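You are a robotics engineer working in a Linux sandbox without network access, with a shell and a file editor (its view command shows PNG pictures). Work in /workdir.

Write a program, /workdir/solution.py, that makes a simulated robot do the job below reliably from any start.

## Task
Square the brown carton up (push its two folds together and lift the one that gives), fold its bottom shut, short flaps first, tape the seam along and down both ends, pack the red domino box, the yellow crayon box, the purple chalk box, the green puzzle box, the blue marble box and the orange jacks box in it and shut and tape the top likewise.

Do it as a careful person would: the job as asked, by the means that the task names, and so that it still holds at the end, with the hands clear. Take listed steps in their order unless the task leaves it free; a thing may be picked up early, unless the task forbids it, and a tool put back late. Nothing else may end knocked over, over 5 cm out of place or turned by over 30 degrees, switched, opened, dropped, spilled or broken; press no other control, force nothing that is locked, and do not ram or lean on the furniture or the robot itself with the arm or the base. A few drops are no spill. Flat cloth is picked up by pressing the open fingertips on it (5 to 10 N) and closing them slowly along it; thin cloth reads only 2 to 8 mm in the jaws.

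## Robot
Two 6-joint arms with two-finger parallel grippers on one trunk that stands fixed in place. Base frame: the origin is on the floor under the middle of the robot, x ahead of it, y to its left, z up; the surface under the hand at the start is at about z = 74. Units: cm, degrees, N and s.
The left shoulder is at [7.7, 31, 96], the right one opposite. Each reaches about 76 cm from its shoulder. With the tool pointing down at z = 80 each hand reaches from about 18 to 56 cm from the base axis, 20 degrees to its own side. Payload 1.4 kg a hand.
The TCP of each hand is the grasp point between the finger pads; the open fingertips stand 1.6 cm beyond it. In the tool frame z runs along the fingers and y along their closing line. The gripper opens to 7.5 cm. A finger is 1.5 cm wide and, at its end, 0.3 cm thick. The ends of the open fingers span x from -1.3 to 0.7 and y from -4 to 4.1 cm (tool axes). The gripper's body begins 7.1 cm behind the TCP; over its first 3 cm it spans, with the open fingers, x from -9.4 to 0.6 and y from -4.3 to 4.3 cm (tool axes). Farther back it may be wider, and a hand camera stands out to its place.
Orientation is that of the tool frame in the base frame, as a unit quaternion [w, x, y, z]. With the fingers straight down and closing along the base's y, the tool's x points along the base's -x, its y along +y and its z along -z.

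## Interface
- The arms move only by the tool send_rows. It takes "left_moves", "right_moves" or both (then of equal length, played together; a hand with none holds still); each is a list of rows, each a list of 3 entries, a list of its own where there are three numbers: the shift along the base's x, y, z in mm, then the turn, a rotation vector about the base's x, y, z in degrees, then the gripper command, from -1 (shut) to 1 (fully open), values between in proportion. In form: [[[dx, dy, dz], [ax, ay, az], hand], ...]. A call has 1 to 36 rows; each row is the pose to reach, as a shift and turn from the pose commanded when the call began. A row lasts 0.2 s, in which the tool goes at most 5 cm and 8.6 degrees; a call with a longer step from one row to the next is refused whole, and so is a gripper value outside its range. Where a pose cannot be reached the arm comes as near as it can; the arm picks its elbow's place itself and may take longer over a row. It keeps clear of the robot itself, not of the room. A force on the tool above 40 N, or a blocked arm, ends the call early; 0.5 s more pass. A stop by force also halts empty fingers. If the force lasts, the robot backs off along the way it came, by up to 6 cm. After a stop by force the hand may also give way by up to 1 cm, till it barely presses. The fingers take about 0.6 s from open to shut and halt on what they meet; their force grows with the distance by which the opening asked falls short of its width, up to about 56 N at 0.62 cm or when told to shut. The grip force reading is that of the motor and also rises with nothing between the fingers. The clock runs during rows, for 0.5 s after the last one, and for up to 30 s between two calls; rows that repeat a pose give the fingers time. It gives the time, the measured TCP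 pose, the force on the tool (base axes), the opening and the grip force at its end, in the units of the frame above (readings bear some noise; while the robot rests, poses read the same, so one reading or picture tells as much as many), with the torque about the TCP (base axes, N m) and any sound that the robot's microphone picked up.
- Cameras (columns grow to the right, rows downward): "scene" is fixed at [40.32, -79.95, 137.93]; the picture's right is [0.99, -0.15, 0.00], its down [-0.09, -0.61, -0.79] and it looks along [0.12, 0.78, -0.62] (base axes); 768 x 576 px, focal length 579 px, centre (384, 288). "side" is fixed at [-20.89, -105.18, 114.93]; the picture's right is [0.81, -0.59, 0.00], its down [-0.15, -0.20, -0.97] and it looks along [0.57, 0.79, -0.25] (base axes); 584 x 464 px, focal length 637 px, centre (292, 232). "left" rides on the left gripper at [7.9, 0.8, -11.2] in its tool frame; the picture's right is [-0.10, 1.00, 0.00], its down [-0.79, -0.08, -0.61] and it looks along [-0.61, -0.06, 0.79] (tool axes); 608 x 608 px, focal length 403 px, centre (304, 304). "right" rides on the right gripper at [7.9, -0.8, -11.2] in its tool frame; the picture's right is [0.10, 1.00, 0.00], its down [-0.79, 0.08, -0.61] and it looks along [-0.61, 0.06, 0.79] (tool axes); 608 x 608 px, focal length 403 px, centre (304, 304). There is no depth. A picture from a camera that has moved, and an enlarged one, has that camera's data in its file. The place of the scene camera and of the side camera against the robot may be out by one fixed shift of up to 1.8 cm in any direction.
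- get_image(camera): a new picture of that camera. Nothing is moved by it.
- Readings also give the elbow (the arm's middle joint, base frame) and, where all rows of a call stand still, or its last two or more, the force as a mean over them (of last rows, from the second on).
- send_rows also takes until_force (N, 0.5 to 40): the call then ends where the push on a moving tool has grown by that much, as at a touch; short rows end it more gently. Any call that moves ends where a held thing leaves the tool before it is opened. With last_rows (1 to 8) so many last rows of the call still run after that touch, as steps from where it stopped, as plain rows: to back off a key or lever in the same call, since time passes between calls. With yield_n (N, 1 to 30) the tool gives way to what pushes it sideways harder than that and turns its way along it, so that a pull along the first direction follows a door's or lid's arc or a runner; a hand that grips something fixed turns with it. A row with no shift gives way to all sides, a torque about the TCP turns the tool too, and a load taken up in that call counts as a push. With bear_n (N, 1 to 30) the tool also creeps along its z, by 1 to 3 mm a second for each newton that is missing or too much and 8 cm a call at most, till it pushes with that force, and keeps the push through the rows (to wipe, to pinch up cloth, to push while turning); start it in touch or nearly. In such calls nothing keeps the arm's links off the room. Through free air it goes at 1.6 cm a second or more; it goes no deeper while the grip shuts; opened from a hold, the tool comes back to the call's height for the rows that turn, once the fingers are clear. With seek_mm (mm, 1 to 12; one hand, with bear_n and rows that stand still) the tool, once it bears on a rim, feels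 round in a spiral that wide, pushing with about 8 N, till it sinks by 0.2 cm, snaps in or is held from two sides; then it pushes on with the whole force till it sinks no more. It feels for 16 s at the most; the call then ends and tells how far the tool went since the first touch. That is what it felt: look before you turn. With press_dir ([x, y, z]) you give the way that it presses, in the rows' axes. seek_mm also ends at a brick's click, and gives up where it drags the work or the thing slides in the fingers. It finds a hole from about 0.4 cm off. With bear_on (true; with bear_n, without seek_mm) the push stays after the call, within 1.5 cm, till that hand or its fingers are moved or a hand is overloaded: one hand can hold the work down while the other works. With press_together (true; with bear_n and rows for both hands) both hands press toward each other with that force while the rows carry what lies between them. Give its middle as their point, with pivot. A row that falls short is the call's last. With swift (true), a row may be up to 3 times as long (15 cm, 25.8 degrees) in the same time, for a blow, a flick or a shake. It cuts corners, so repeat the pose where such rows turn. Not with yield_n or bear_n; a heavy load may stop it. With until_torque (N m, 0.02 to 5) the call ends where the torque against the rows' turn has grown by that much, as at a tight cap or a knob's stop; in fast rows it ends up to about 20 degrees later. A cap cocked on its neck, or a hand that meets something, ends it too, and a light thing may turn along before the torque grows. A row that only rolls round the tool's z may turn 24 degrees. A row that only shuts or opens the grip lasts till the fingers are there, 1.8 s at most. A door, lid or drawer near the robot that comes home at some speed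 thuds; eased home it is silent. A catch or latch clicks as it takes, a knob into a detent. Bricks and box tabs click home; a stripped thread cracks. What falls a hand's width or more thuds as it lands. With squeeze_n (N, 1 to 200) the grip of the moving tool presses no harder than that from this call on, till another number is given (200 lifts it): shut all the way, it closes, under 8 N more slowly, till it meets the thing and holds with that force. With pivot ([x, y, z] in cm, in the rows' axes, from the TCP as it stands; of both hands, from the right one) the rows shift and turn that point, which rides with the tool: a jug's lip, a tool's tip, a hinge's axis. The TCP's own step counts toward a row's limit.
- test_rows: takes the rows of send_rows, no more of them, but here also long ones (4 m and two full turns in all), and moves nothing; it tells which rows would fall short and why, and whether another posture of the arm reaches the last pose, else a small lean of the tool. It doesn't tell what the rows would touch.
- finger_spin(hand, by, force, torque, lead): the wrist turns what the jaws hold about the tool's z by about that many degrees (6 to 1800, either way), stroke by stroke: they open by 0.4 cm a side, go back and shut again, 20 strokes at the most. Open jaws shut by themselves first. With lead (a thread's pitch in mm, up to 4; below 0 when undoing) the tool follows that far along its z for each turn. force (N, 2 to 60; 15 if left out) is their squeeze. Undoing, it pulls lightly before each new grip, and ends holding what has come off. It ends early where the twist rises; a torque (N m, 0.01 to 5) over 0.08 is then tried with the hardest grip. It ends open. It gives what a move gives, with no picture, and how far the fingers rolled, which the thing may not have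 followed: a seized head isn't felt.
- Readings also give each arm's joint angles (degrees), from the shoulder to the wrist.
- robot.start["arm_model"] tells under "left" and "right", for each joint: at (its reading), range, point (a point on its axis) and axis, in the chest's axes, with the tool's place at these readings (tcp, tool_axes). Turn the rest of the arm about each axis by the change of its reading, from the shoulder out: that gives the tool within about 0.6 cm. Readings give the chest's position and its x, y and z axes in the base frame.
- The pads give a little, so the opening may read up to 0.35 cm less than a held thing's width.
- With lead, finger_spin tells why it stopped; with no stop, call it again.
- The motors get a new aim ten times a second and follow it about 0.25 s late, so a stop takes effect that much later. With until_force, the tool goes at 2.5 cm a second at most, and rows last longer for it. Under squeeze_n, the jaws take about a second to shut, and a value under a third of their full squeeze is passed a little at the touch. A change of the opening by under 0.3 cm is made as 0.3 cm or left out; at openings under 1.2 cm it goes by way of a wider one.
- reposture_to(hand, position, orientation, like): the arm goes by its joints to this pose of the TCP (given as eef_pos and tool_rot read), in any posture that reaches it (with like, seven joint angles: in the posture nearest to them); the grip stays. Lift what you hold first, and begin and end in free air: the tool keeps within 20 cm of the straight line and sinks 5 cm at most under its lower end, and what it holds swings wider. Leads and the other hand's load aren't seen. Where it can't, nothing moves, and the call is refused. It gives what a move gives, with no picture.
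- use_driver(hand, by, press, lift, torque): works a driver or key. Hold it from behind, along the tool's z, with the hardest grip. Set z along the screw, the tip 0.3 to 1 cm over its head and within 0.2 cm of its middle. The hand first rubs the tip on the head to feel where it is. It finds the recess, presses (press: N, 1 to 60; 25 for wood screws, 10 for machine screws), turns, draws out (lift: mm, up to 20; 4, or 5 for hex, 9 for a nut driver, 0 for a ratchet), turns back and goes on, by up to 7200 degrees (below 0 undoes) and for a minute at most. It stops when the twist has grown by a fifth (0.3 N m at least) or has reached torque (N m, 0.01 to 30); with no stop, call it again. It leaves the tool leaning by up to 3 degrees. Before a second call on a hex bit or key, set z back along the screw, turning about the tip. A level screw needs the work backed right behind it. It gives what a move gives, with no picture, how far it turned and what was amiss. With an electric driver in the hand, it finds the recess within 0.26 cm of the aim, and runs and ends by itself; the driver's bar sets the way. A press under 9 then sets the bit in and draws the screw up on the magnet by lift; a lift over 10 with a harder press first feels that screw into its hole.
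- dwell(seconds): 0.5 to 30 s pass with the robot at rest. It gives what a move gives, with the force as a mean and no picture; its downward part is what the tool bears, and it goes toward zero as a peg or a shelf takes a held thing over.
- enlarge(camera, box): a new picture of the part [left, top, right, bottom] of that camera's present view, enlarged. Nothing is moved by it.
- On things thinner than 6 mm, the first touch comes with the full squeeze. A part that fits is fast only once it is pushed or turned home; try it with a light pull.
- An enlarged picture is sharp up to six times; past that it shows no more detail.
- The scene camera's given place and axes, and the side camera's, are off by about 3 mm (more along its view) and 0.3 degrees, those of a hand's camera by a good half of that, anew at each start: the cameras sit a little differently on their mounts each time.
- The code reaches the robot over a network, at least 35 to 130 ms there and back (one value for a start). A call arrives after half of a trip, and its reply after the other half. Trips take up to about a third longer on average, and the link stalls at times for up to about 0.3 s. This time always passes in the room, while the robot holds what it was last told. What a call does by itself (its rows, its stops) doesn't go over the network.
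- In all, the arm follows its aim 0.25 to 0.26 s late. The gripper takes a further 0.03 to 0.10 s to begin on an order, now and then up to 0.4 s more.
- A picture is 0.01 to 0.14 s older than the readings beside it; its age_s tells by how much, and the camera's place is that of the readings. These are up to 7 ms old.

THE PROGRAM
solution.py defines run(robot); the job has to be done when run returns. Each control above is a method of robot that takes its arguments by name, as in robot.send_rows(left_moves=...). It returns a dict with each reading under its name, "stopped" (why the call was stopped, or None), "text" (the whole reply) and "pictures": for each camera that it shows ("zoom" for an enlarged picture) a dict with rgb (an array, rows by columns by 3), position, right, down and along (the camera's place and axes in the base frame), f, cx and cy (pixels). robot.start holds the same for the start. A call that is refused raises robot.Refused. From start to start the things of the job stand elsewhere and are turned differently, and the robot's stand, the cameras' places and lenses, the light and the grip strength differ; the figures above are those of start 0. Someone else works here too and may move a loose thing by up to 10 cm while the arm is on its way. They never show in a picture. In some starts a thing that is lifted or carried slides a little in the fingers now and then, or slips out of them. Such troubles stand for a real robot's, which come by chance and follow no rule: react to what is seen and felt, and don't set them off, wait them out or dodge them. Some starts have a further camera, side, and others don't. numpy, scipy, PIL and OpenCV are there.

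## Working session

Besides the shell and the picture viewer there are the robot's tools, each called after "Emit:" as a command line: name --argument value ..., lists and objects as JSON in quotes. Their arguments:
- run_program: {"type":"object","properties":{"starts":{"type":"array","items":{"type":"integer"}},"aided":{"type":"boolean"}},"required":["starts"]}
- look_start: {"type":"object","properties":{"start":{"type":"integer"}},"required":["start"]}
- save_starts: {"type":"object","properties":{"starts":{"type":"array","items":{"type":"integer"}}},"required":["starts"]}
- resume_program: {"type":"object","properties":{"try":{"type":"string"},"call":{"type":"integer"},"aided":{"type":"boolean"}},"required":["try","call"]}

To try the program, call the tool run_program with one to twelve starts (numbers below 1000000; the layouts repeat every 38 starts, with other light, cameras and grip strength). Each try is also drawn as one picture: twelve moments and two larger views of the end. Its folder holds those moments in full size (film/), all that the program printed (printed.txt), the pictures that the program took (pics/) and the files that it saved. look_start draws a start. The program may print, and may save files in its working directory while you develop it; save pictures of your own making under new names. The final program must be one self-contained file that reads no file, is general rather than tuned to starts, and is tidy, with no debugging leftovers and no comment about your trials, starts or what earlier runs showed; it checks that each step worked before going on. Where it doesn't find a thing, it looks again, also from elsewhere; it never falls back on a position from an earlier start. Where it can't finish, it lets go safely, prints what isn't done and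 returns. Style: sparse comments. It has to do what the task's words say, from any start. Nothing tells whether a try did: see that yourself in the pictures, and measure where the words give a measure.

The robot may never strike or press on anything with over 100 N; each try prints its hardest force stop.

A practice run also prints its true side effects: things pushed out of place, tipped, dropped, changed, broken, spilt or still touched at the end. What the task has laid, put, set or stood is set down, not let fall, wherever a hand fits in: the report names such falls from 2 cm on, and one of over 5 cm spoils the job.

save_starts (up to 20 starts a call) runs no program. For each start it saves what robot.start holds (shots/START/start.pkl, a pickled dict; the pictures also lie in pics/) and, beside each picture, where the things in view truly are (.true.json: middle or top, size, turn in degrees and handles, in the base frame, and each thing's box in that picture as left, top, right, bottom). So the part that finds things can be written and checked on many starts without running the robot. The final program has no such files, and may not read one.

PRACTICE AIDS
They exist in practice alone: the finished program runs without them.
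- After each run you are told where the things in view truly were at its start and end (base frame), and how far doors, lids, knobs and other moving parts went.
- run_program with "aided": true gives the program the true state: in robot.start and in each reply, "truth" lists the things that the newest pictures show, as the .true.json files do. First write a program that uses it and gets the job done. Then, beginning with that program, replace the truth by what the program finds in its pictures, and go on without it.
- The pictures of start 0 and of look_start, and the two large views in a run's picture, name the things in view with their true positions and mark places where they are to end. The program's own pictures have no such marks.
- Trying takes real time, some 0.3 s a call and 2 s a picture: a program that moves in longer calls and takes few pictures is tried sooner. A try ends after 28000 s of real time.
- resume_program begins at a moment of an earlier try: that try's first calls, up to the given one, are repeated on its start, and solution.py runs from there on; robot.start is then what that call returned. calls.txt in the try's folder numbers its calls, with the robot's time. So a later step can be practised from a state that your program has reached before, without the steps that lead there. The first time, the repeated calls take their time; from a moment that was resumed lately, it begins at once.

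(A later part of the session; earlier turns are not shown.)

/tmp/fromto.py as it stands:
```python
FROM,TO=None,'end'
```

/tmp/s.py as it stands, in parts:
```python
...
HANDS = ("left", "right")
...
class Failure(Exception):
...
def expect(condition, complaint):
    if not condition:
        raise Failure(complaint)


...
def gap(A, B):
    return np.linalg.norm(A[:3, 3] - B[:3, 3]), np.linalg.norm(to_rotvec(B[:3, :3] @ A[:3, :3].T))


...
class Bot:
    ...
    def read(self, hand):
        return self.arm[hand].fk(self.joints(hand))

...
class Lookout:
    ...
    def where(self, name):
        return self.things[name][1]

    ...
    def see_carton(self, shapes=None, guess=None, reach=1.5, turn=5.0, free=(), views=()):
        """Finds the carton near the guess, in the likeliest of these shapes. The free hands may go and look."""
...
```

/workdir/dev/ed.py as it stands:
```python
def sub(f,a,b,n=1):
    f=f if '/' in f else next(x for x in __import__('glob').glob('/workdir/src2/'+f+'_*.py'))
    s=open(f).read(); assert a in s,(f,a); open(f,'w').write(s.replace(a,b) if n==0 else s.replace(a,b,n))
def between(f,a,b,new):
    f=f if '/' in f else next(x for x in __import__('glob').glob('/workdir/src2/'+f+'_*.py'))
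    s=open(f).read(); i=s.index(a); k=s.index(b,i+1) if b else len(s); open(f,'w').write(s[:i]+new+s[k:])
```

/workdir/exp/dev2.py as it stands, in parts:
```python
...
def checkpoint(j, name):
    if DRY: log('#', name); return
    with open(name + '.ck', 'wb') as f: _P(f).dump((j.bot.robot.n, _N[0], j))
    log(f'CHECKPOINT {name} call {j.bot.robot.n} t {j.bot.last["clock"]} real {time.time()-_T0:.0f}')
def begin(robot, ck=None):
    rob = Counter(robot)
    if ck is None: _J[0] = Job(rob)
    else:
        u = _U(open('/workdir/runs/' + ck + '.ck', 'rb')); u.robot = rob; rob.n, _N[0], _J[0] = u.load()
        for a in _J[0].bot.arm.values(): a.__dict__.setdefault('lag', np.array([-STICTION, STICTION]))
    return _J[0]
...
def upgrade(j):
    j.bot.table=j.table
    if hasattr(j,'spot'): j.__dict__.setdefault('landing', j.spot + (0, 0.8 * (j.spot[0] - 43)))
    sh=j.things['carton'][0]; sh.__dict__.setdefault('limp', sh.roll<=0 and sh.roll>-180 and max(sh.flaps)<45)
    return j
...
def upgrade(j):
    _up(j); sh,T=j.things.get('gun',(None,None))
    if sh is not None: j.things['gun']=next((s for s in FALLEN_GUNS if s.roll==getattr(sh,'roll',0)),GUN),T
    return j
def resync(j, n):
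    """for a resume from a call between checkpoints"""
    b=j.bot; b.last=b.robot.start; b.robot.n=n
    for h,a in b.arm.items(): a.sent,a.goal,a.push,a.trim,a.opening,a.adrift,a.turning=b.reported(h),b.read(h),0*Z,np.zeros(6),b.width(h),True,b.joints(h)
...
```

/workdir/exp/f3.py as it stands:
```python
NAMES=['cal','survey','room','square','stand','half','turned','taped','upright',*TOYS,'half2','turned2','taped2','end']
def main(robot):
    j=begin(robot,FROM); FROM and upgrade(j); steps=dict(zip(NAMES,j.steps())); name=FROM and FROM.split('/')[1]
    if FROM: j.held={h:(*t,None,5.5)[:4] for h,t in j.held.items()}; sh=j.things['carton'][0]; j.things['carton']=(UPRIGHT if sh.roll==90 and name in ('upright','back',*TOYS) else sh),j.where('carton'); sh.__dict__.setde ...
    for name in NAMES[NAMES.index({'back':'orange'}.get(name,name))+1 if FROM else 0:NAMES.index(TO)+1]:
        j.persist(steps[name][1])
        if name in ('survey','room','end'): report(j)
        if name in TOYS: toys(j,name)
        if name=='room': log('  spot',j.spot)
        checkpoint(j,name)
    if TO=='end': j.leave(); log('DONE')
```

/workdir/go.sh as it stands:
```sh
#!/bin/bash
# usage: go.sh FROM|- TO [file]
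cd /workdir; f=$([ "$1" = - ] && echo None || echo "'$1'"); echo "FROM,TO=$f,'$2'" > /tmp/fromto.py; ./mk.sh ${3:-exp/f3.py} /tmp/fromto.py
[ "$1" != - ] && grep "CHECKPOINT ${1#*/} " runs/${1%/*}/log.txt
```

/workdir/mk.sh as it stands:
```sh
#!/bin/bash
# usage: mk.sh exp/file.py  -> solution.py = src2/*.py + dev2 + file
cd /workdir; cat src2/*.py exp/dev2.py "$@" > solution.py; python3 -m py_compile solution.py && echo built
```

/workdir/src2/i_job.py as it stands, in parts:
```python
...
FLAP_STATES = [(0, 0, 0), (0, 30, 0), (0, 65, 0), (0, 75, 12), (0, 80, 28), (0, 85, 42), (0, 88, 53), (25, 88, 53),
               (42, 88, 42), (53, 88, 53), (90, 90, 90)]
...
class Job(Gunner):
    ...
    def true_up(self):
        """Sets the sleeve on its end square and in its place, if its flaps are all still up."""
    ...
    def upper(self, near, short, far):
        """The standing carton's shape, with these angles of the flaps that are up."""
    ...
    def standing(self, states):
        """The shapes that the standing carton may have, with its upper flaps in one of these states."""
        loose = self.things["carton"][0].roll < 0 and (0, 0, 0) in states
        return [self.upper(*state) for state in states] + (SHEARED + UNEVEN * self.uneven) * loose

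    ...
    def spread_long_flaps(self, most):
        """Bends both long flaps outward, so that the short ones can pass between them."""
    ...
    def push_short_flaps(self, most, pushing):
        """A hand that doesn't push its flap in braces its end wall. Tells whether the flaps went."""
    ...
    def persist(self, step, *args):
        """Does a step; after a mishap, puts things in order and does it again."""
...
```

```bash
cd /workdir && python3 - <<'E'
exec(open('/workdir/dev/ed.py').read())
between('i','''            before, self.uneven = self.where''','''        raise Failure("the short flaps do not fold")''','''            self.uneven = self.things["carton"][0].roll < 0
            for most, pushing in turns:
                before, went = self.where("carton"), self.push_short_flaps(most, pushing)
                if went and pushing is HANDS:
                    self.see_carton([self.upper(0, 65, 0)], reach=3)
                    shift, turn = gap(before, self.where("carton"))
                    expect(shift < 2.5 and turn < 11, "a short flap is still up")
                    self.uneven = False
                    return
                self.see_carton(self.standing([(0, a, 0) for a in (0, 25, 44)]), reach=4, turn=10, free=HANDS)
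                if not went:
                    break
''')
E
sed -n '/def fold_short_flaps/,/do not fold/p' src2/i_job.py
cat > exp/un.py <<'E'
def main(robot):
    j=upgrade(begin(robot,'143_start96/stand')); resync(j,275); b=j.bot
    j.uneven=True; j.flap_states=FLAP_STATES[:3]
    j.see_carton(j.standing([(0, 0, 0), (0, 25, 0)]), reach=4, turn=10, free=HANDS)
    j.spread_long_flaps(16); j.true_up()
    j.persist(j.fold_and_tape); checkpoint(j,'half')
E
./mk.sh exp/un.py; awk 'length>120' src2/*.py
```

```text
    def fold_short_flaps(self):
        for spread in (0, 16, 26):
            if spread:
                self.spread_long_flaps(spread)
                self.true_up()
            # the empty sleeve slides away from the stiffer flap, so after a miss they are first broken in singly
            turns = [(88, [h]) for h in HANDS if self.uneven] + [(120, HANDS)]
            self.uneven = self.things["carton"][0].roll < 0
            for most, pushing in turns:
                before, went = self.where("carton"), self.push_short_flaps(most, pushing)
                if went and pushing is HANDS:
                    self.see_carton([self.upper(0, 65, 0)], reach=3)
                    shift, turn = gap(before, self.where("carton"))
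                    expect(shift < 2.5 and turn < 11, "a short flap is still up")
                    self.uneven = False
                    return
                self.see_carton(self.standing([(0, a, 0) for a in (0, 25, 44)]), reach=4, turn=10, free=HANDS)
                if not went:
                    break
        raise Failure("the short flaps do not fold")
built
```

Emit:
resume_program --try "143_start96" --call 275 --aided true

```text
start 96: the program ran to its end; ended at 851 s after 293 calls; force stops 0; side effects: none; picture: runs/148_start96/film.png
truly, at the start (base frame, cm): brown carton middle [42.0, -14.9, 74.2], turned -32.0 degrees; red domino box middle [63.9, 12.6, 75.7], turned 111.0 degrees; brown carton inside top [39.9, -18.3, 81.8], turned -32.0 degrees; yellow crayon box middle [34.0, 7.2, 75.1], turned -60.0 degrees; purple chalk box middle [52.7, 3.3, 75.3], turned 135.0 degrees; green puzzle box middle [51.4, 15.1, 75.8], turned 90.0 degrees; blue marble box middle [31.6, 20.2, 75.8], turned -82.0 degrees; orange jacks box middle [51.4, 26.1, 75.5], turned 147.0 degrees; brown carton left bottom flap middle [34.8, -19.9, 74.8], turned to 0.0 degrees (shut 90.0, open 0.0); brown carton front bottom flap middle [37.6, -22.1, 74.2], turned to 0.0 degrees (shut 90.0, open 0.0); brown carton left wall middle [39.0, -13.1, 74.8], turned to 2.0 degrees (shut 90.0, open 0.0); brown carton left top flap middle [43.2, -6.3, 74.8], turned to 0.0 degrees (shut 90.0, open 0.0); brown carton front top flap middle [46.4, -7.8, 74.2], turned to 0.0 degrees (shut 90.0, open 0.0); brown carton back bottom flap middle [50.4, -29.9, 75.1], turned to 0.0 degrees (shut 90.0, open 0.0); pink gift tray middle [45.0, 62.8, 76.5], turned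 -90.0 degrees; brown carton back wall middle [54.8, -22.8, 75.1], turned to 178.0 degrees (shut 90.0, open 0.0)
truly, at the end (base frame, cm): brown carton middle [38.6, -7.8, 86.1], turned -90.0 degrees; red domino box middle [63.9, 12.6, 75.7], turned 111.0 degrees; brown carton inside top [46.3, -7.8, 90.1], turned -90.0 degrees; yellow crayon box middle [30.5, 31.6, 75.1], turned 20.0 degrees; purple chalk box middle [39.8, 11.1, 75.3], turned -160.0 degrees; green puzzle box middle [51.4, 15.1, 75.8], turned 90.0 degrees; blue marble box middle [31.6, 20.2, 75.8], turned -82.0 degrees; orange jacks box middle [51.4, 26.1, 75.5], turned 147.0 degrees; brown carton right bottom flap middle [46.2, -15.0, 90.3], turned to 90.0 degrees (shut 90.0, open 0.0); brown carton left bottom flap middle [46.4, -0.3, 90.3], turned to 90.0 degrees (shut 90.0, open 0.0); brown carton front bottom flap middle [42.4, -7.8, 90.7], turned to 90.3 degrees (shut 90.0, open 0.0); brown carton right wall middle [46.2, -18.8, 86.1], turned to 91.2 degrees (shut 90.0, open 0.0); brown carton left wall middle [46.4, 3.5, 86.1], turned to 91.2 degrees (shut 90.0, open 0.0); brown carton back bottom flap middle [50.2, -7.5, 90.7], turned to 90.3 degrees (shut 90.0, open 0.0); brown carton back wall middle [54.0, -7.5, 86.1], turned to 88.8 degrees (shut 90.0, open 0.0); brown carton right top flap middle [46.2, -18.8, 78.1], turned to -0.0 degrees (shut 90.0, open 0.0)
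truly, parts that move: brown carton left bottom flap turns from 90 (shut) to 0 (open) degrees: 0 at the start, 0 to 122 on the way, 90 at the end; brown carton front bottom flap turns from 90 (shut) to 0 (open) degrees: 0 at the start, -6.1 to 90.3 on the way, 90.3 at the end; brown carton left wall turns from 90 (shut) to 0 (open) degrees: 2 at the start, 2 to 91.2 on the way, 91.2 at the end; brown carton left top flap turns from 90 (shut) to 0 (open) degrees: 0 at the start, 0 to 0 on the way, 0 at the end; brown carton front top flap turns from 90 (shut) to 0 (open) degrees: 0 at the start, -0.6 to 1.5 on the way, -0.6 at the end; brown carton back bottom flap turns from 90 (shut) to 0 (open) degrees: 0 at the start, -8.1 to 90.3 on the way, 90.3 at the end; brown carton back wall turns from 90 (shut) to 0 (open) degrees: 178 at the start, 88.8 to 178 on the way, 88.8 at the end; brown carton right bottom flap turns from 90 (shut) to 0 (open) degrees: 2.8 at the start, 2.8 to 120.8 on the way, 90 at the end
```

```bash
cd /workdir; cut -c1-190 runs/148_start96/log.txt | sed 's/tilt 90//' | cut -c1-220 | head -50
```

```text
  see run:2840>main:2946 (43.4,-12.7,-90)->(43.2,-10.1,-84) r-90 w90 n810 sh0.40 sc0.23 v3 | [36.1, -9.8, 86.1] yaw -85.0  wall 85.8 lbf=31 rbf=3
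  see main:2947>spread_long_flaps:2251 (43.2,-10.1,-84)->(43.5,-9.8,-89) r-90 w90 n341 sh0.85 sc0.45 v1 | [36.3, -9.9, 86.1] yaw -89.0  wall 90.2 lbf=31 rbf=3
  see true_up:2173>see_shear:2157 (43.5,-9.8,-89)->(43.5,-9.9,-89) r-90 w90 n341 sh0.81 sc0.44 v1 | [36.3, -9.9, 86.1] yaw -89.0  wall 90.2 lbf=31 rbf=3
  see true_up:2173>see_shear:2157 (43.5,-9.9,-89)->(43.5,-9.8,-89) r-90 w90 n341 sh0.84 sc0.43 v1 | [36.3, -9.9, 86.1] yaw -89.0  wall 90.2 lbf=31 rbf=3
  see fold_and_tape:2479>fold_short_flaps:2269 (43.5,-9.8,-89)->(43.6,-9.4,-89) r-90 w90 n873 sh0.68 sc0.38 v3 | [36.4, -9.3, 86.1] yaw -89.0  wall 88.8 lbf=41 rbf=3
  see fold_and_tape:2479>fold_short_flaps:2269 (43.6,-9.4,-89)->(45.7,-8.8,-87) r-90 w90 n950 sh0.56 sc0.28 v3 | [38.5, -8.8, 86.1] yaw -86.0  wall 86.4 lbf=41 rbf=46
  see fold_and_tape:2479>fold_short_flaps:2264 (45.7,-8.8,-87)->(45.7,-8.3,-86) r-90 w90 n574 sh0.46 sc0.34 v3 | [38.6, -8.7, 86.1] yaw -86.0  wall 87.5 lbf=62 rbf=61
  see fold_far_flap:2373>seen_anew:2324 (45.7,-8.3,-86)->(45.5,-9.1,-89) r-90 w90 n282 sh0.67 sc0.50 v2 | [38.3, -9.5, 86.1] yaw -88.0  wall 90.8 bbf=76 lbf=89 rbf=88
  see fold_and_tape:2481>fold_far_flap:2382 (45.5,-9.1,-89)->(44.0,-8.0,-89) r-90 w90 n253 sh0.80 sc0.41 v1 | [36.9, -8.0, 86.1] yaw -89.0  wall 90.6 bbf=90 lbf=90 rbf=90
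  see fold_and_tape:2483>fold_near_flap:2414 (44.0,-8.0,-89)->(46.2,-8.2,-89) r-90 w90 n306 sh0.83 sc0.46 v1 | [39.2, -8.1, 86.1] yaw -89.0 tilt 91 wall 91.2 bbf=90 fbf=90 lbf=90 rbf=90
  held [-0.5  0.4  0.4  0.7  0.1 -1.1] mid [ 46.5 -34.7  98.8]  ([47.3, -33.8, 98.1], 90)
  held [-0.  -0.1 -0.   0.2 -0.1 -0.4] mid [ 47.2 -37.2 109.8]  ([47.9, -36.3, 109.4], 90)
  see tape_half:2458>tape_reaches:2438 (46.2,-8.2,-89)->(46.6,-7.7,-88) r-90 w90 n469 sh0.56 sc0.35 v2 | [39.7, -8.1, 86.1] yaw -89.0 tilt 91 wall 91.2 bbf=90 fbf=90 lbf=90 rbf=90
  tape [ 6.8 15.8] rips 10 True
  see tape_half:2459>let_up:2465 (46.6,-7.7,-88)->(45.7,-7.6,-90) r-90 w90 n878 sh0.64 sc0.34 v3 | [38.6, -7.8, 86.1] yaw -90.0  wall 91.2 bbf=90 fbf=90 lbf=90 rbf=90
CHECKPOINT half call 568 t 850.6 real 410
```

```bash
cd /workdir && cat src2/*.py > dev/clean_149.py && ./go.sh - end; rm -f runs/134_*/*.ck; df -h /workdir | tail -1
```

```text
built
/dev/vda        252G   43G   39G  53% /
```

Emit:
run_program --starts '[95,89,99,100,101,102,103,104,105,106,108,109]' --aided true

```text
start 95: the program ran to its end; ended at 2332 s after 1525 calls; force stops 1, the hardest at 40 N; side effects: none; picture: runs/149_start95/film.png
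truly, at the start (base frame, cm): brown carton middle [38.5, -14.5, 74.2], turned -90.0 degrees; red domino box middle [23.8, 4.0, 75.7], turned -91.0 degrees; brown carton inside top [34.5, -14.5, 81.8], turned -90.0 degrees; yellow crayon box middle [47.3, 26.9, 75.1], turned -8.0 degrees; purple chalk box middle [51.4, 13.3, 75.3], turned 60.0 degrees; green puzzle box middle [36.5, 20.7, 75.8], turned -26.0 degrees; blue marble box middle [26.1, 26.2, 75.8], turned 46.0 degrees; orange jacks box middle [40.6, 7.5, 75.5], turned 161.0 degrees; brown carton left wall middle [38.5, -11.0, 74.8], turned to 2.0 degrees (shut 90.0, open 0.0); brown carton front bottom flap middle [30.1, -14.5, 74.2], turned to 0.0 degrees (shut 90.0, open 0.0); brown carton left bottom flap middle [30.5, -11.0, 74.8], turned to 0.0 degrees (shut 90.0, open 0.0); brown carton back wall middle [38.5, -29.5, 75.1], turned to 178.0 degrees (shut 90.0, open 0.0); brown carton back bottom flap middle [30.1, -29.5, 75.1], turned to 0.0 degrees (shut 90.0, open 0.0); brown carton front top flap middle [46.9, -14.5, 74.2], turned to 0.0 degrees (shut 90.0, open 0.0); brown carton left top flap middle [46.5, -11.0, 74.8], turned to 0.0 degrees (shut 90.0, open 0.0); brown carton right wall middle [38.5, -33.0, 74.4], turned to 2.0 degrees (shut 90.0, open 0.0)
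truly, at the end (base frame, cm): brown carton middle [51.7, -13.3, 78.7], turned -92.0 degrees; red domino box middle [39.9, -17.7, 76.4], turned 93.0 degrees; brown carton inside top [44.0, -13.1, 74.8], turned -92.0 degrees; yellow crayon box middle [48.2, -17.5, 75.8], turned -99.0 degrees; purple chalk box middle [47.6, -8.0, 76.1], turned 84.0 degrees; green puzzle box middle [40.0, -8.6, 76.5], turned -93.0 degrees; blue marble box middle [46.9, -14.1, 78.9], turned 93.0 degrees; orange jacks box middle [40.4, -13.7, 79.7], turned 90.0 degrees; brown carton left top flap middle [44.2, -5.8, 82.9], turned to 90.0 degrees (shut 90.0, open 0.0); brown carton left wall middle [44.3, -1.9, 78.7], turned to 89.6 degrees (shut 90.0, open 0.0); brown carton back top flap middle [40.1, -13.1, 83.3], turned to 90.3 degrees (shut 90.0, open 0.0); brown carton left bottom flap middle [44.2, -5.8, 74.5], turned to 89.7 degrees (shut 90.0, open 0.0); brown carton back wall middle [36.3, -13.0, 78.7], turned to 90.4 degrees (shut 90.0, open 0.0); brown carton front top flap middle [47.8, -13.2, 83.3], turned to 90.3 degrees (shut 90.0, open 0.0); red tape gun middle [39.4, -57.6, 76.9], turned 15.0 degrees; brown carton back bottom flap middle [40.1, -13.1, 74.2], turned to 90.0 degrees (shut 90.0, open 0.0)
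truly, parts that move: brown carton left wall turns from 90 (shut) to 0 (open) degrees: 2 at the start, 2 to 134.4 on the way, 89.6 at the end; brown carton front bottom flap turns from 90 (shut) to 0 (open) degrees: 0 at the start, -1.1 to 90.3 on the way, 90 at the end; brown carton left bottom flap turns from 90 (shut) to 0 (open) degrees: 0 at the start, 0 to 123.3 on the way, 89.7 at the end; brown carton back wall turns from 90 (shut) to 0 (open) degrees: 178 at the start, 45.6 to 178 on the way, 90.4 at the end; brown carton back bottom flap turns from 90 (shut) to 0 (open) degrees: 0 at the start, -0.9 to 90.3 on the way, 90 at the end; brown carton front top flap turns from 90 (shut) to 0 (open) degrees: 0 at the start, -11.4 to 90.3 on the way, 90.3 at the end; brown carton left top flap turns from 90 (shut) to 0 (open) degrees: 0 at the start, 0 to 125.9 on the way, 90 at the end; brown carton right wall turns from 90 (shut) to 0 (open) degrees: 2 at the start, 2 to 134.4 on the way, 89.6 at the end

start 89: the program ran to its end; ended at 2038 s after 1338 calls; force stops 0; side effects: none; picture: runs/149_start89/film.png
truly, at the start (base frame, cm): brown carton middle [43.5, -9.5, 74.2], turned -90.0 degrees; red domino box middle [33.8, 9.5, 75.7], turned -163.0 degrees; brown carton inside top [39.5, -9.5, 81.8], turned -90.0 degrees; yellow crayon box middle [47.8, 13.5, 75.1], turned -128.0 degrees; purple chalk box middle [62.7, 25.8, 75.3], turned -54.0 degrees; green puzzle box middle [60.8, 9.8, 75.8], turned -80.0 degrees; blue marble box middle [43.4, 25.0, 75.8], turned -143.0 degrees; orange jacks box middle [53.0, 33.1, 75.5], turned -38.0 degrees; brown carton left bottom flap middle [35.5, -6.0, 74.8], turned to 0.0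 degrees (shut 90.0, open 0.0); brown carton front bottom flap middle [35.1, -9.5, 74.2], turned to 0.0 degrees (shut 90.0, open 0.0); brown carton left wall middle [43.5, -6.0, 74.8], turned to 2.0 degrees (shut 90.0, open 0.0); brown carton back bottom flap middle [35.1, -24.5, 75.1], turned to 0.0 degrees (shut 90.0, open 0.0); brown carton back wall middle [43.5, -24.5, 75.1], turned to 178.0 degrees (shut 90.0, open 0.0); pink gift tray middle [45.0, 67.8, 76.5], turned -90.0 degrees; brown carton left top flap middle [51.5, -6.0, 74.8], turned to 0.0 degrees (shut 90.0, open 0.0); brown carton front top flap middle [51.9, -9.5, 74.2], turned to 0.0 degrees (shut 90.0, open 0.0)
truly, at the end (base frame, cm): brown carton middle [50.3, -13.6, 78.7], turned -93.0 degrees; red domino box middle [38.2, -17.5, 76.4], turned 93.0 degrees; brown carton inside top [42.6, -13.2, 74.8], turned -93.0 degrees; yellow crayon box middle [45.6, -18.2, 75.8], turned 82.0 degrees; purple chalk box middle [46.3, -9.2, 76.0], turned 83.0 degrees; green puzzle box middle [39.8, -8.1, 76.5], turned 93.0 degrees; blue marble box middle [46.1, -14.4, 78.9], turned -91.0 degrees; orange jacks box middle [39.5, -13.3, 79.7], turned -92.0 degrees; red tape gun middle [44.3, -51.5, 76.9], turned 9.0 degrees; brown carton right wall middle [42.0, -24.2, 78.7], turned to 91.1 degrees (shut 90.0, open 0.0); brown carton back top flap middle [38.8, -12.6, 83.3], turned to 90.1 degrees (shut 90.0, open 0.0); brown carton front top flap middle [46.5, -13.4, 83.3], turned to 90.3 degrees (shut 90.0, open 0.0); brown carton back wall middle [35.0, -12.4, 78.7], turned to 88.9 degrees (shut 90.0, open 0.0); brown carton back bottom flap middle [38.8, -12.6, 74.2], turned to 90.0 degrees (shut 90.0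, open 0.0)
truly, parts that move: brown carton left bottom flap turns from 90 (shut) to 0 (open) degrees: 0 at the start, 0 to 126.3 on the way, 89.7 at the end; brown carton front bottom flap turns from 90 (shut) to 0 (open) degrees: 0 at the start, -1.5 to 90.3 on the way, 90 at the end; brown carton left wall turns from 90 (shut) to 0 (open) degrees: 2 at the start, 2 to 135 on the way, 91.1 at the end; brown carton back bottom flap turns from 90 (shut) to 0 (open) degrees: 0 at the start, -1.2 to 90.3 on the way, 90 at the end; brown carton back wall turns from 90 (shut) to 0 (open) degrees: 178 at the start, 45 to 178 on the way, 88.9 at the end; brown carton left top flap turns from 90 (shut) to 0 (open) degrees: 0 at the start, 0 to 125.8 on the way, 90 at the end; brown carton front top flap turns from 90 (shut) to 0 (open) degrees: 0 at the start, -1.4 to 90.3 on the way, 90.3 at the end; brown carton back top flap turns from 90 (shut) to 0 (open) degrees: 0 at the start, -1.9 to 90.3 on the way, 90.1 at the end

start 99: the program ran to its end; ended at 2051 s after 1327 calls; force stops 0; side effects: none; picture: runs/149_start99/film.png
truly, at the start (base frame, cm): brown carton middle [51.9, -13.2, 74.2], turned -72.0 degrees; red domino box middle [36.5, 8.1, 75.7], turned -160.0 degrees; brown carton inside top [48.2, -14.4, 81.8], turned -72.0 degrees; yellow crayon box middle [53.4, 7.3, 75.1], turned -84.0 degrees; purple chalk box middle [62.9, 9.5, 75.3], turned 106.0 degrees; green puzzle box middle [53.0, 18.7, 75.8], turned 163.0 degrees; blue marble box middle [41.6, 27.4, 75.8], turned 52.0 degrees; orange jacks box middle [67.5, 26.3, 75.5], turned 87.0 degrees; brown carton left bottom flap middle [43.2, -12.3, 74.8], turned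 to 0.0 degrees (shut 90.0, open 0.0); brown carton front bottom flap middle [44.0, -15.8, 74.2], turned to 0.0 degrees (shut 90.0, open 0.0); brown carton left wall middle [50.9, -9.8, 74.8], turned to 2.0 degrees (shut 90.0, open 0.0); brown carton back bottom flap middle [48.6, -30.0, 75.1], turned to 0.0 degrees (shut 90.0, open 0.0); pink gift tray middle [50.0, 62.8, 76.5], turned -90.0 degrees; brown carton right bottom flap middle [50.0, -33.3, 74.4], turned to -0.0 degrees (shut 90.0, open 0.0); brown carton left top flap middle [58.5, -7.4, 74.8], turned to 0.0 degrees (shut 90.0, open 0.0); brown carton back wall middle [56.5, -27.5, 75.1], turned to 178.0 degrees (shut 90.0, open 0.0)
truly, at the end (base frame, cm): brown carton middle [51.3, -12.9, 78.7], turned -90.0 degrees; red domino box middle [40.4, -17.2, 76.4], turned 92.0 degrees; brown carton inside top [43.6, -12.9, 74.8], turned -90.0 degrees; yellow crayon box middle [46.9, -17.4, 75.8], turned 89.0 degrees; purple chalk box middle [46.3, -8.4, 76.0], turned -89.0 degrees; green puzzle box middle [39.7, -8.0, 76.5], turned 91.0 degrees; blue marble box middle [47.2, -13.0, 78.9], turned 94.0 degrees; orange jacks box middle [40.4, -13.2, 79.7], turned 91.0 degrees; brown carton right top flap middle [43.7, -20.1, 82.9], turned to 90.0 degrees (shut 90.0, open 0.0); brown carton right wall middle [43.7, -23.9, 78.7], turned to 91.3 degrees (shut 90.0, open 0.0); brown carton back top flap middle [39.7, -12.6, 83.3], turned to 90.1 degrees (shut 90.0, open 0.0); brown carton front top flap middle [47.5, -12.9, 83.3], turned to 90.3 degrees (shut 90.0, open 0.0); brown carton back wall middle [35.9, -12.6, 78.7], turned to 88.7 degrees (shut 90.0, open 0.0); brown carton right bottom flap middle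 [43.7, -20.1, 74.5], turned to 89.7 degrees (shut 90.0, open 0.0); brown carton left top flap middle [43.5, -5.4, 82.9], turned to 90.0 degrees (shut 90.0, open 0.0); brown carton back bottom flap middle [39.7, -12.6, 74.2], turned to 90.0 degrees (shut 90.0, open 0.0)
truly, parts that move: brown carton left bottom flap turns from 90 (shut) to 0 (open) degrees: 0 at the start, 0 to 119.2 on the way, 89.7 at the end; brown carton front bottom flap turns from 90 (shut) to 0 (open) degrees: 0 at the start, -1.3 to 90.3 on the way, 90 at the end; brown carton left wall turns from 90 (shut) to 0 (open) degrees: 2 at the start, 2 to 135 on the way, 91.3 at the end; brown carton back bottom flap turns from 90 (shut) to 0 (open) degrees: 0 at the start, -0.7 to 90.3 on the way, 90 at the end; brown carton right bottom flap turns from 90 (shut) to 0 (open) degrees: -0 at the start, -0 to 123.3 on the way, 89.7 at the end; brown carton left top flap turns from 90 (shut) to 0 (open) degrees: 0 at the start, 0 to 123.1 on the way, 90 at the end; brown carton back wall turns from 90 (shut) to 0 (open) degrees: 178 at the start, 45 to 178 on the way, 88.7 at the end; brown carton front top flap turns from 90 (shut) to 0 (open) degrees: 0 at the start, -1.3 to 90.4 on the way, 90.3 at the end

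start 100: the program ran to its end; ended at 2389 s after 1514 calls; force stops 0; side effects: none; picture: runs/149_start100/film.png
truly, at the start (base frame, cm): brown carton middle [51.5, -6.4, 74.2], turned -112.0 degrees; red domino box middle [39.5, 17.5, 75.7], turned -87.0 degrees; brown carton inside top [47.9, -4.9, 81.8], turned -112.0 degrees; yellow crayon box middle [67.3, 12.2, 75.1], turned 81.0 degrees; purple chalk box middle [65.4, 27.3, 75.3], turned -119.0 degrees; green puzzle box middle [49.8, 13.3, 75.8], turned 33.0 degrees; blue marble box middle [48.6, 29.9, 75.8], turned -83.0 degrees; orange jacks box middle [36.3, 29.7, 75.5], turned 143.0 degrees; brown carton back bottom flap middle [38.1, -17.1, 75.1], turned to 0.0 degrees (shut 90.0, open 0.0); brown carton front bottom flap middle [43.8, -3.2, 74.2], turned to 0.0 degrees (shut 90.0, open 0.0); brown carton right bottom flap middle [37.1, -20.5, 74.4], turned to -0.0 degrees (shut 90.0, open 0.0); brown carton left bottom flap middle [45.5, -0.1, 74.8], turned to 0.0 degrees (shut 90.0, open 0.0); brown carton back wall middle [45.9, -20.3, 75.1], turned to 178.0 degrees (shut 90.0, open 0.0); brown carton right wall middle [44.5, -23.6, 74.4], turned to 2.0 degrees (shut 90.0, open 0.0); brown carton left wall middle [52.9, -3.2, 74.8], turned to 2.0 degrees (shut 90.0, open 0.0); brown carton back top flap middle [53.6, -23.5, 75.1], turned to 0.0 degrees (shut 90.0, open 0.0)
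truly, at the end (base frame, cm): brown carton middle [51.8, -13.6, 78.7], turned -93.0 degrees; red domino box middle [40.7, -17.4, 76.4], turned 85.0 degrees; brown carton inside top [44.1, -13.2, 74.8], turned -93.0 degrees; yellow crayon box middle [47.8, -18.3, 75.8], turned -94.0 degrees; purple chalk box middle [47.3, -9.3, 76.0], turned -94.0 degrees; green puzzle box middle [40.7, -8.0, 76.5], turned 88.0 degrees; blue marble box middle [47.4, -14.2, 78.9], turned -87.0 degrees; orange jacks box middle [40.9, -13.1, 79.7], turned 87.0 degrees; brown carton left top flap middle [44.4, -5.8, 82.9], turned to 90.0 degrees (shut 90.0, open 0.0); brown carton left wall middle [44.6, -2.0, 78.7], turned to 90.7 degrees (shut 90.0, open 0.0); brown carton back top flap middle [40.2, -12.9, 83.3], turned to 90.1 degrees (shut 90.0, open 0.0); brown carton back wall middle [36.4, -12.7, 78.7], turned to 89.3 degrees (shut 90.0, open 0.0); brown carton left bottom flap middle [44.4, -5.8, 74.5], turned to 89.7 degrees (shut 90.0, open 0.0); brown carton front top flap middle [47.9, -13.4, 83.3], turned to 90.3 degrees (shut 90.0, open 0.0); brown carton back bottom flap middle [40.2, -12.9, 74.2], turned to 90.0 degrees (shut 90.0, open 0.0); brown carton right top flap middle [43.8, -20.5, 82.9], turned to 90.0 degrees (shut 90.0, open 0.0)
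truly, parts that move: brown carton back bottom flap turns from 90 (shut) to 0 (open) degrees: 0 at the start, -1.5 to 90.3 on the way, 90 at the end; brown carton front bottom flap turns from 90 (shut) to 0 (open) degrees: 0 at the start, -1.4 to 90.3 on the way, 90 at the end; brown carton right bottom flap turns from 90 (shut) to 0 (open) degrees: -0 at the start, -0 to 126.4 on the way, 89.7 at the end; brown carton left bottom flap turns from 90 (shut) to 0 (open) degrees: 0 at the start, 0 to 118.3 on the way, 89.7 at the end; brown carton back wall turns from 90 (shut) to 0 (open) degrees: 178 at the start, 45.3 to 178 on the way, 89.3 at the end; brown carton right wall turns from 90 (shut) to 0 (open) degrees: 2 at the start, 2 to 134.7 on the way, 90.7 at the end; brown carton left wall turns from 90 (shut) to 0 (open) degrees: 2 at the start, 2 to 134.7 on the way, 90.7 at the end; brown carton back top flap turns from 90 (shut) to 0 (open) degrees: 0 at the start, -10.7 to 90.3 on the way, 90.1 at the end

start 101: the program ran to its end; ended at 2132 s after 1372 calls; force stops 0; side effects: none; picture: runs/149_start101/film.png
truly, at the start (base frame, cm): brown carton middle [44.1, -17.1, 74.2], turned -76.0 degrees; red domino box middle [36.0, 4.6, 75.7], turned 98.0 degrees; brown carton inside top [40.2, -18.1, 81.8], turned -76.0 degrees; yellow crayon box middle [64.3, -17.4, 75.1], turned 7.0 degrees; purple chalk box middle [63.3, 19.0, 75.3], turned 87.0 degrees; green puzzle box middle [44.8, 12.9, 75.8], turned 8.0 degrees; blue marble box middle [49.9, 25.5, 75.8], turned 139.0 degrees; orange jacks box middle [57.1, 0.7, 75.5], turned 11.0 degrees; brown carton left bottom flap middle [35.5, -15.6, 74.8], turned to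 0.0 degrees (shut 90.0, open 0.0); brown carton front bottom flap middle [36.0, -19.1, 74.2], turned to 0.0 degrees (shut 90.0, open 0.0); brown carton left wall middle [43.2, -13.7, 74.8], turned to 2.0 degrees (shut 90.0, open 0.0); brown carton back bottom flap middle [39.7, -33.7, 75.1], turned to 0.0 degrees (shut 90.0, open 0.0); brown carton left top flap middle [51.0, -11.7, 74.8], turned to 0.0 degrees (shut 90.0, open 0.0); brown carton front top flap middle [52.2, -15.0, 74.2], turned to 0.0 degrees (shut 90.0, open 0.0); brown carton back wall middle [47.8, -31.6, 75.1], turned to 178.0 degrees (shut 90.0, open 0.0); brown carton right bottom flap middle [40.9, -37.0, 74.4], turned to -0.0 degrees (shut 90.0, open 0.0)
truly, at the end (base frame, cm): brown carton middle [51.5, -12.9, 78.7], turned -92.0 degrees; red domino box middle [40.2, -17.0, 76.4], turned -94.0 degrees; brown carton inside top [43.8, -12.6, 74.8], turned -92.0 degrees; yellow crayon box middle [47.0, -17.5, 75.8], turned 87.0 degrees; purple chalk box middle [46.2, -8.5, 76.0], turned 89.0 degrees; green puzzle box middle [39.7, -7.7, 76.5], turned 86.0 degrees; blue marble box middle [47.2, -13.2, 78.9], turned -89.0 degrees; orange jacks box middle [40.6, -12.9, 79.7], turned 89.0 degrees; red tape gun middle [58.3, -61.3, 76.9], turned -11.0 degrees; brown carton right wall middle [43.4, -23.7, 78.7], turned to 91.0 degrees (shut 90.0, open 0.0); brown carton right top flap middle [43.6, -19.8, 82.9], turned to 90.0 degrees (shut 90.0, open 0.0); brown carton right bottom flap middle [43.6, -19.8, 74.5], turned to 89.7 degrees (shut 90.0, open 0.0)
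truly, parts that move: brown carton left bottom flap turns from 90 (shut) to 0 (open) degrees: 0 at the start, 0 to 120.4 on the way, 89.7 at the end; brown carton front bottom flap turns from 90 (shut) to 0 (open) degrees: 0 at the start, -1.3 to 90.3 on the way, 90 at the end; brown carton left wall turns from 90 (shut) to 0 (open) degrees: 2 at the start, 2 to 135 on the way, 91 at the end; brown carton back bottom flap turns from 90 (shut) to 0 (open) degrees: 0 at the start, 0 to 90.3 on the way, 90 at the end; brown carton left top flap turns from 90 (shut) to 0 (open) degrees: 0 at the start, 0 to 125.8 on the way, 90 at the end; brown carton front top flap turns from 90 (shut) to 0 (open) degrees: 0 at the start, -1.4 to 90.3 on the way, 90.3 at the end; brown carton back wall turns from 90 (shut) to 0 (open) degrees: 178 at the start, 56.4 to 178 on the way, 89 at the end; brown carton right bottom flap turns from 90 (shut) to 0 (open) degrees: -0 at the start, -0 to 127.9 on the way, 89.7 at the end

start 102: the program ran to its end; ended at 2601 s after 1625 calls; force stops 0; side effects: none; picture: runs/149_start102/film.png
truly, at the start (base frame, cm): brown carton middle [53.1, -24.1, 74.2], turned -83.0 degrees; red domino box middle [46.7, 6.0, 75.7], turned -175.0 degrees; brown carton inside top [49.2, -24.6, 81.8], turned -83.0 degrees; yellow crayon box middle [56.4, 2.9, 75.1], turned 87.0 degrees; purple chalk box middle [45.9, -0.8, 75.3], turned -178.0 degrees; green puzzle box middle [64.4, 22.9, 75.8], turned -128.0 degrees; blue marble box middle [53.9, 13.5, 75.8], turned -14.0 degrees; orange jacks box middle [65.0, -4.5, 75.5], turned 50.0 degrees; brown carton left bottom flap middle [44.7, -21.6, 74.8], turned to 0.0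 degrees (shut 90.0, open 0.0); brown carton front bottom flap middle [44.8, -25.2, 74.2], turned to 0.0 degrees (shut 90.0, open 0.0); brown carton back bottom flap middle [46.7, -40.0, 75.1], turned to 0.0 degrees (shut 90.0, open 0.0); brown carton left wall middle [52.6, -20.6, 74.8], turned to 2.0 degrees (shut 90.0, open 0.0); pink gift tray middle [60.0, 57.8, 76.5], turned -90.0 degrees; brown carton right bottom flap middle [47.5, -43.5, 74.4], turned to -0.0 degrees (shut 90.0, open 0.0); brown carton back wall middle [55.0, -39.0, 75.1], turned to 178.0 degrees (shut 90.0, open 0.0); brown carton left top flap middle [60.6, -19.6, 74.8], turned to 0.0 degrees (shut 90.0, open 0.0)
truly, at the end (base frame, cm): brown carton middle [57.0, -12.7, 78.7], turned -89.0 degrees; red domino box middle [46.4, -17.2, 76.4], turned 88.0 degrees; brown carton inside top [49.4, -12.8, 74.8], turned -89.0 degrees; yellow crayon box middle [53.2, -17.5, 75.8], turned -97.0 degrees; purple chalk box middle [52.4, -8.3, 76.0], turned -89.0 degrees; green puzzle box middle [45.8, -8.1, 76.5], turned -89.0 degrees; blue marble box middle [52.9, -13.2, 78.9], turned 93.0 degrees; orange jacks box middle [46.4, -12.5, 79.7], turned 91.0 degrees; red tape gun middle [59.4, -61.4, 76.9], turned 10.0 degrees; brown carton right wall middle [49.5, -24.0, 78.7], turned to 90.0 degrees (shut 90.0, open 0.0); brown carton right top flap middle [49.4, -20.1, 82.9], turned to 90.0 degrees (shut 90.0, open 0.0); brown carton right bottom flap middle [49.4, -20.1, 74.5], turned to 89.7 degrees (shut 90.0, open 0.0)
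truly, parts that move: brown carton left bottom flap turns from 90 (shut) to 0 (open) degrees: 0 at the start, 0 to 119.2 on the way, 89.7 at the end; brown carton front bottom flap turns from 90 (shut) to 0 (open) degrees: 0 at the start, -1.5 to 90.3 on the way, 90 at the end; brown carton back bottom flap turns from 90 (shut) to 0 (open) degrees: 0 at the start, -0.2 to 90.3 on the way, 90 at the end; brown carton left wall turns from 90 (shut) to 0 (open) degrees: 2 at the start, 2 to 135 on the way, 90 at the end; brown carton right bottom flap turns from 90 (shut) to 0 (open) degrees: -0 at the start, -0 to 125.5 on the way, 89.7 at the end; brown carton back wall turns from 90 (shut) to 0 (open) degrees: 178 at the start, 54.9 to 178 on the way, 90 at the end; brown carton left top flap turns from 90 (shut) to 0 (open) degrees: 0 at the start, 0 to 118.7 on the way, 90 at the end; brown carton right wall turns from 90 (shut) to 0 (open) degrees: 2 at the start, 2 to 135 on the way, 90 at the end

start 103: the program ran to its end; ended at 2834 s after 1762 calls; force stops 0; side effects: none; picture: runs/149_start103/film.png
truly, at the start (base frame, cm): brown carton middle [35.1, -14.1, 74.2], turned -93.0 degrees; red domino box middle [38.8, 30.7, 75.7], turned -163.0 degrees; brown carton inside top [31.2, -13.9, 81.8], turned -93.0 degrees; yellow crayon box middle [47.8, 8.9, 75.1], turned 102.0 degrees; purple chalk box middle [50.9, 19.6, 75.3], turned -179.0 degrees; green puzzle box middle [60.2, 2.2, 75.8], turned 2.0 degrees; blue marble box middle [34.5, 14.9, 75.8], turned 140.0 degrees; orange jacks box middle [62.1, 26.3, 75.5], turned -4.0 degrees; brown carton left bottom flap middle [27.3, -10.1, 74.8], turned to 0.0 degrees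 (shut 90.0, open 0.0); brown carton left wall middle [35.3, -10.6, 74.8], turned to 2.0 degrees (shut 90.0, open 0.0); brown carton front bottom flap middle [26.8, -13.6, 74.2], turned to 0.0 degrees (shut 90.0, open 0.0); brown carton left top flap middle [43.3, -11.0, 74.8], turned to 0.0 degrees (shut 90.0, open 0.0); brown carton front top flap middle [43.5, -14.6, 74.2], turned to 0.0 degrees (shut 90.0, open 0.0); brown carton back bottom flap middle [25.9, -28.6, 75.1], turned to 0.0 degrees (shut 90.0, open 0.0); brown carton back wall middle [34.3, -29.1, 75.1], turned to 178.0 degrees (shut 90.0, open 0.0); brown carton right bottom flap middle [26.1, -32.1, 74.4], turned to -0.0 degrees (shut 90.0, open 0.0)
truly, at the end (base frame, cm): brown carton middle [49.7, -13.6, 78.7], turned -93.0 degrees; red domino box middle [38.3, -17.2, 76.4], turned 85.0 degrees; brown carton inside top [42.1, -13.2, 74.8], turned -93.0 degrees; yellow crayon box middle [45.0, -17.9, 75.8], turned -96.0 degrees; purple chalk box middle [44.8, -8.9, 76.0], turned -94.0 degrees; green puzzle box middle [38.6, -7.9, 76.5], turned -93.0 degrees; blue marble box middle [45.6, -14.1, 78.9], turned -89.0 degrees; orange jacks box middle [38.7, -13.1, 79.7], turned 88.0 degrees; brown carton left top flap middle [42.3, -5.6, 82.9], turned to 90.0 degrees (shut 90.0, open 0.0); brown carton back top flap middle [38.2, -12.6, 83.3], turned to 90.0 degrees (shut 90.0, open 0.0); brown carton left wall middle [42.6, -1.8, 78.7], turned to 91.5 degrees (shut 90.0, open 0.0); brown carton back wall middle [34.4, -12.4, 78.7], turned to 88.5 degrees (shut 90.0, open 0.0); brown carton front top flap middle [45.9, -13.4, 83.3], turned to 90.3 degrees (shut 90.0, open 0.0); brown carton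 left bottom flap middle [42.3, -5.6, 74.5], turned to 89.7 degrees (shut 90.0, open 0.0); brown carton right top flap middle [41.8, -20.4, 82.9], turned to 90.0 degrees (shut 90.0, open 0.0); red tape gun middle [39.3, -48.7, 76.9], turned 22.0 degrees
truly, parts that move: brown carton left bottom flap turns from 90 (shut) to 0 (open) degrees: 0 at the start, -0.3 to 124.9 on the way, 89.7 at the end; brown carton left wall turns from 90 (shut) to 0 (open) degrees: 2 at the start, 2 to 135 on the way, 91.5 at the end; brown carton front bottom flap turns from 90 (shut) to 0 (open) degrees: 0 at the start, -1.4 to 90.3 on the way, 90 at the end; brown carton left top flap turns from 90 (shut) to 0 (open) degrees: 0 at the start, -0.5 to 124.9 on the way, 90 at the end; brown carton front top flap turns from 90 (shut) to 0 (open) degrees: 0 at the start, -1.3 to 90.3 on the way, 90.3 at the end; brown carton back bottom flap turns from 90 (shut) to 0 (open) degrees: 0 at the start, 0 to 90.3 on the way, 90 at the end; brown carton back wall turns from 90 (shut) to 0 (open) degrees: 178 at the start, 54.1 to 178 on the way, 88.5 at the end; brown carton right bottom flap turns from 90 (shut) to 0 (open) degrees: -0 at the start, -0 to 120.6 on the way, 89.7 at the end

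start 104: the program ran to its end; ended at 1349 s after 854 calls; force stops 0; side effects: none; picture: runs/149_start104/film.png
truly, at the start (base frame, cm): brown carton middle [50.1, -8.5, 74.2], turned -105.0 degrees; red domino box middle [41.0, 20.7, 75.7], turned -34.0 degrees; brown carton inside top [46.2, -7.4, 81.8], turned -105.0 degrees; yellow crayon box middle [51.9, 18.2, 75.1], turned -89.0 degrees; purple chalk box middle [71.7, 28.0, 75.3], turned -96.0 degrees; green puzzle box middle [65.1, 7.8, 75.8], turned -74.0 degrees; blue marble box middle [63.1, 36.6, 75.8], turned 146.0 degrees; orange jacks box middle [51.9, 34.2, 75.5], turned -167.0 degrees; brown carton back bottom flap middle [38.0, -20.7, 75.1], turned to 0.0 degrees (shut 90.0, open 0.0); brown carton front bottom flap middle [42.0, -6.3, 74.2], turned to 0.0 degrees (shut 90.0, open 0.0); brown carton right bottom flap middle [37.5, -24.2, 74.4], turned to -0.0 degrees (shut 90.0, open 0.0); brown carton left bottom flap middle [43.3, -3.0, 74.8], turned to 0.0 degrees (shut 90.0, open 0.0); brown carton back wall middle [46.1, -22.9, 75.1], turned to 178.0 degrees (shut 90.0, open 0.0); brown carton right wall middle [45.2, -26.3, 74.4], turned to 2.0 degrees (shut 90.0, open 0.0); brown carton left wall middle [51.0, -5.1, 74.8], turned to 2.0 degrees (shut 90.0, open 0.0); pink gift tray middle [55.0, 72.8, 76.5], turned -90.0 degrees
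truly, at the end (base frame, cm): brown carton middle [33.0, -25.9, 78.7], turned 91.0 degrees; red domino box middle [43.6, -21.2, 76.4], turned 90.0 degrees; yellow crayon box middle [37.0, -21.2, 75.8], turned -89.0 degrees; purple chalk box middle [38.6, -2.2, 76.2], turned -150.0 degrees; green puzzle box middle [65.1, 7.8, 75.8], turned -74.0 degrees; blue marble box middle [63.1, 36.6, 75.8], turned 146.0 degrees; orange jacks box middle [51.9, 34.2, 75.5], turned -167.0 degrees; brown carton right top flap middle [40.5, -14.7, 86.7], turned to -0.1 degrees (shut 90.0, open 0.0); brown carton front top flap middle [33.0, -25.9, 87.1], turned to 0.4 degrees (shut 90.0, open 0.0); brown carton right wall middle [40.5, -14.7, 78.7], turned to 90.5 degrees (shut 90.0, open 0.0); brown carton left top flap middle [40.8, -37.1, 86.7], turned to -0.6 degrees (shut 90.0, open 0.0); brown carton back top flap middle [48.0, -25.8, 87.1], turned to 5.6 degrees (shut 90.0, open 0.0); brown carton right bottom flap middle [40.5, -18.5, 74.6], turned to 89.9 degrees (shut 90.0, open 0.0); brown carton left wall middle [40.8, -37.0, 78.7], turned to 90.5 degrees (shut 90.0, open 0.0); brown carton back wall middle [48.3, -25.8, 78.7], turned to 89.5 degrees (shut 90.0, open 0.0); brown carton left bottom flap middle [40.8, -33.2, 74.6], turned to 89.9 degrees (shut 90.0, open 0.0)
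truly, parts that move: brown carton back bottom flap turns from 90 (shut) to 0 (open) degrees: 0 at the start, -1.6 to 90.3 on the way, 90.2 at the end; brown carton front bottom flap turns from 90 (shut) to 0 (open) degrees: 0 at the start, -1.4 to 90.3 on the way, 90.2 at the end; brown carton right bottom flap turns from 90 (shut) to 0 (open) degrees: -0 at the start, -0 to 123.3 on the way, 89.9 at the end; brown carton left bottom flap turns from 90 (shut) to 0 (open) degrees: 0 at the start, 0 to 125 on the way, 89.9 at the end; brown carton back wall turns from 90 (shut) to 0 (open) degrees: 178 at the start, 54.7 to 178 on the way, 89.5 at the end; brown carton right wall turns from 90 (shut) to 0 (open) degrees: 2 at the start, 2 to 135 on the way, 90.5 at the end; brown carton left wall turns from 90 (shut) to 0 (open) degrees: 2 at the start, 2 to 135 on the way, 90.5 at the end; brown carton back top flap turns from 90 (shut) to 0 (open) degrees: 0 at the start, -0.4 to 17 on the way, 5.6 at the end

start 105: the program ran to its end; ended at 2122 s after 1390 calls; force stops 0; side effects: none; picture: runs/149_start105/film.png
truly, at the start (base frame, cm): red domino box middle [21.9, 5.6, 75.7], turned 97.0 degrees; brown carton inside top [33.7, -13.8, 81.8], turned -106.0 degrees; yellow crayon box middle [43.9, 15.7, 75.1], turned -47.0 degrees; purple chalk box middle [62.1, 5.5, 75.3], turned 147.0 degrees; green puzzle box middle [57.7, 16.4, 75.8], turned 170.0 degrees; blue marble box middle [43.7, 27.6, 75.8], turned -130.0 degrees; orange jacks box middle [33.4, 15.6, 75.5], turned -104.0 degrees; brown carton left bottom flap middle [30.8, -9.3, 74.8], turned to 0.0 degrees (shut 90.0, open 0.0); brown carton front bottom flap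 middle [29.5, -12.5, 74.2], turned to 0.0 degrees (shut 90.0, open 0.0); brown carton left wall middle [38.5, -11.5, 74.8], turned to 2.0 degrees (shut 90.0, open 0.0); brown carton back bottom flap middle [25.2, -26.9, 75.1], turned to 0.0 degrees (shut 90.0, open 0.0); brown carton back wall middle [33.3, -29.3, 75.1], turned to 178.0 degrees (shut 90.0, open 0.0); pink gift tray middle [40.0, 62.8, 76.5], turned -90.0 degrees; brown carton left top flap middle [46.2, -13.8, 74.8], turned to 0.0 degrees (shut 90.0, open 0.0); brown carton front top flap middle [45.5, -17.3, 74.2], turned to 0.0 degrees (shut 90.0, open 0.0); brown carton right bottom flap middle [24.6, -30.4, 74.4], turned to -0.0 degrees (shut 90.0, open 0.0)
truly, at the end (base frame, cm): brown carton middle [51.4, -13.5, 78.7], turned -92.0 degrees; brown carton inside top [43.7, -13.2, 74.8], turned -92.0 degrees; yellow crayon box middle [47.5, -18.0, 75.8], turned -94.0 degrees; purple chalk box middle [46.4, -8.4, 76.1], turned -84.0 degrees; green puzzle box middle [40.3, -8.2, 76.5], turned -91.0 degrees; blue marble box middle [47.2, -14.0, 78.9], turned -89.0 degrees; orange jacks box middle [40.8, -13.4, 79.7], turned -91.0 degrees; brown carton left top flap middle [43.9, -5.8, 82.9], turned to 90.0 degrees (shut 90.0, open 0.0); brown carton left wall middle [44.1, -1.9, 78.7], turned to 90.7 degrees (shut 90.0, open 0.0); brown carton back top flap middle [39.9, -12.9, 83.3], turned to 90.3 degrees (shut 90.0, open 0.0); brown carton back wall middle [36.1, -12.8, 78.7], turned to 89.3 degrees (shut 90.0, open 0.0); brown carton left bottom flap middle [43.9, -5.8, 74.5], turned to 89.7 degrees (shut 90.0, open 0.0); brown carton front top flap middle [47.6, -13.4, 83.3], turned to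 90.3 degrees (shut 90.0, open 0.0); brown carton back bottom flap middle [39.9, -12.9, 74.2], turned to 90.0 degrees (shut 90.0, open 0.0); brown carton right top flap middle [43.5, -20.5, 82.9], turned to 90.0 degrees (shut 90.0, open 0.0)
truly, parts that move: brown carton left bottom flap turns from 90 (shut) to 0 (open) degrees: 0 at the start, 0 to 125 on the way, 89.7 at the end; brown carton front bottom flap turns from 90 (shut) to 0 (open) degrees: 0 at the start, -1.3 to 90.3 on the way, 90 at the end; brown carton left wall turns from 90 (shut) to 0 (open) degrees: 2 at the start, 2 to 135 on the way, 90.7 at the end; brown carton back bottom flap turns from 90 (shut) to 0 (open) degrees: 0 at the start, -1.1 to 90.3 on the way, 90 at the end; brown carton back wall turns from 90 (shut) to 0 (open) degrees: 178 at the start, 45.4 to 178 on the way, 89.3 at the end; brown carton left top flap turns from 90 (shut) to 0 (open) degrees: 0 at the start, -0.2 to 122.6 on the way, 90 at the end; brown carton front top flap turns from 90 (shut) to 0 (open) degrees: 0 at the start, -1.4 to 90.3 on the way, 90.3 at the end; brown carton right bottom flap turns from 90 (shut) to 0 (open) degrees: -0 at the start, -0 to 124.4 on the way, 89.7 at the end

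start 106: the program ran to its end; ended at 2093 s after 1348 calls; force stops 1, the hardest at 40 N; side effects: none; picture: runs/149_start106/film.png
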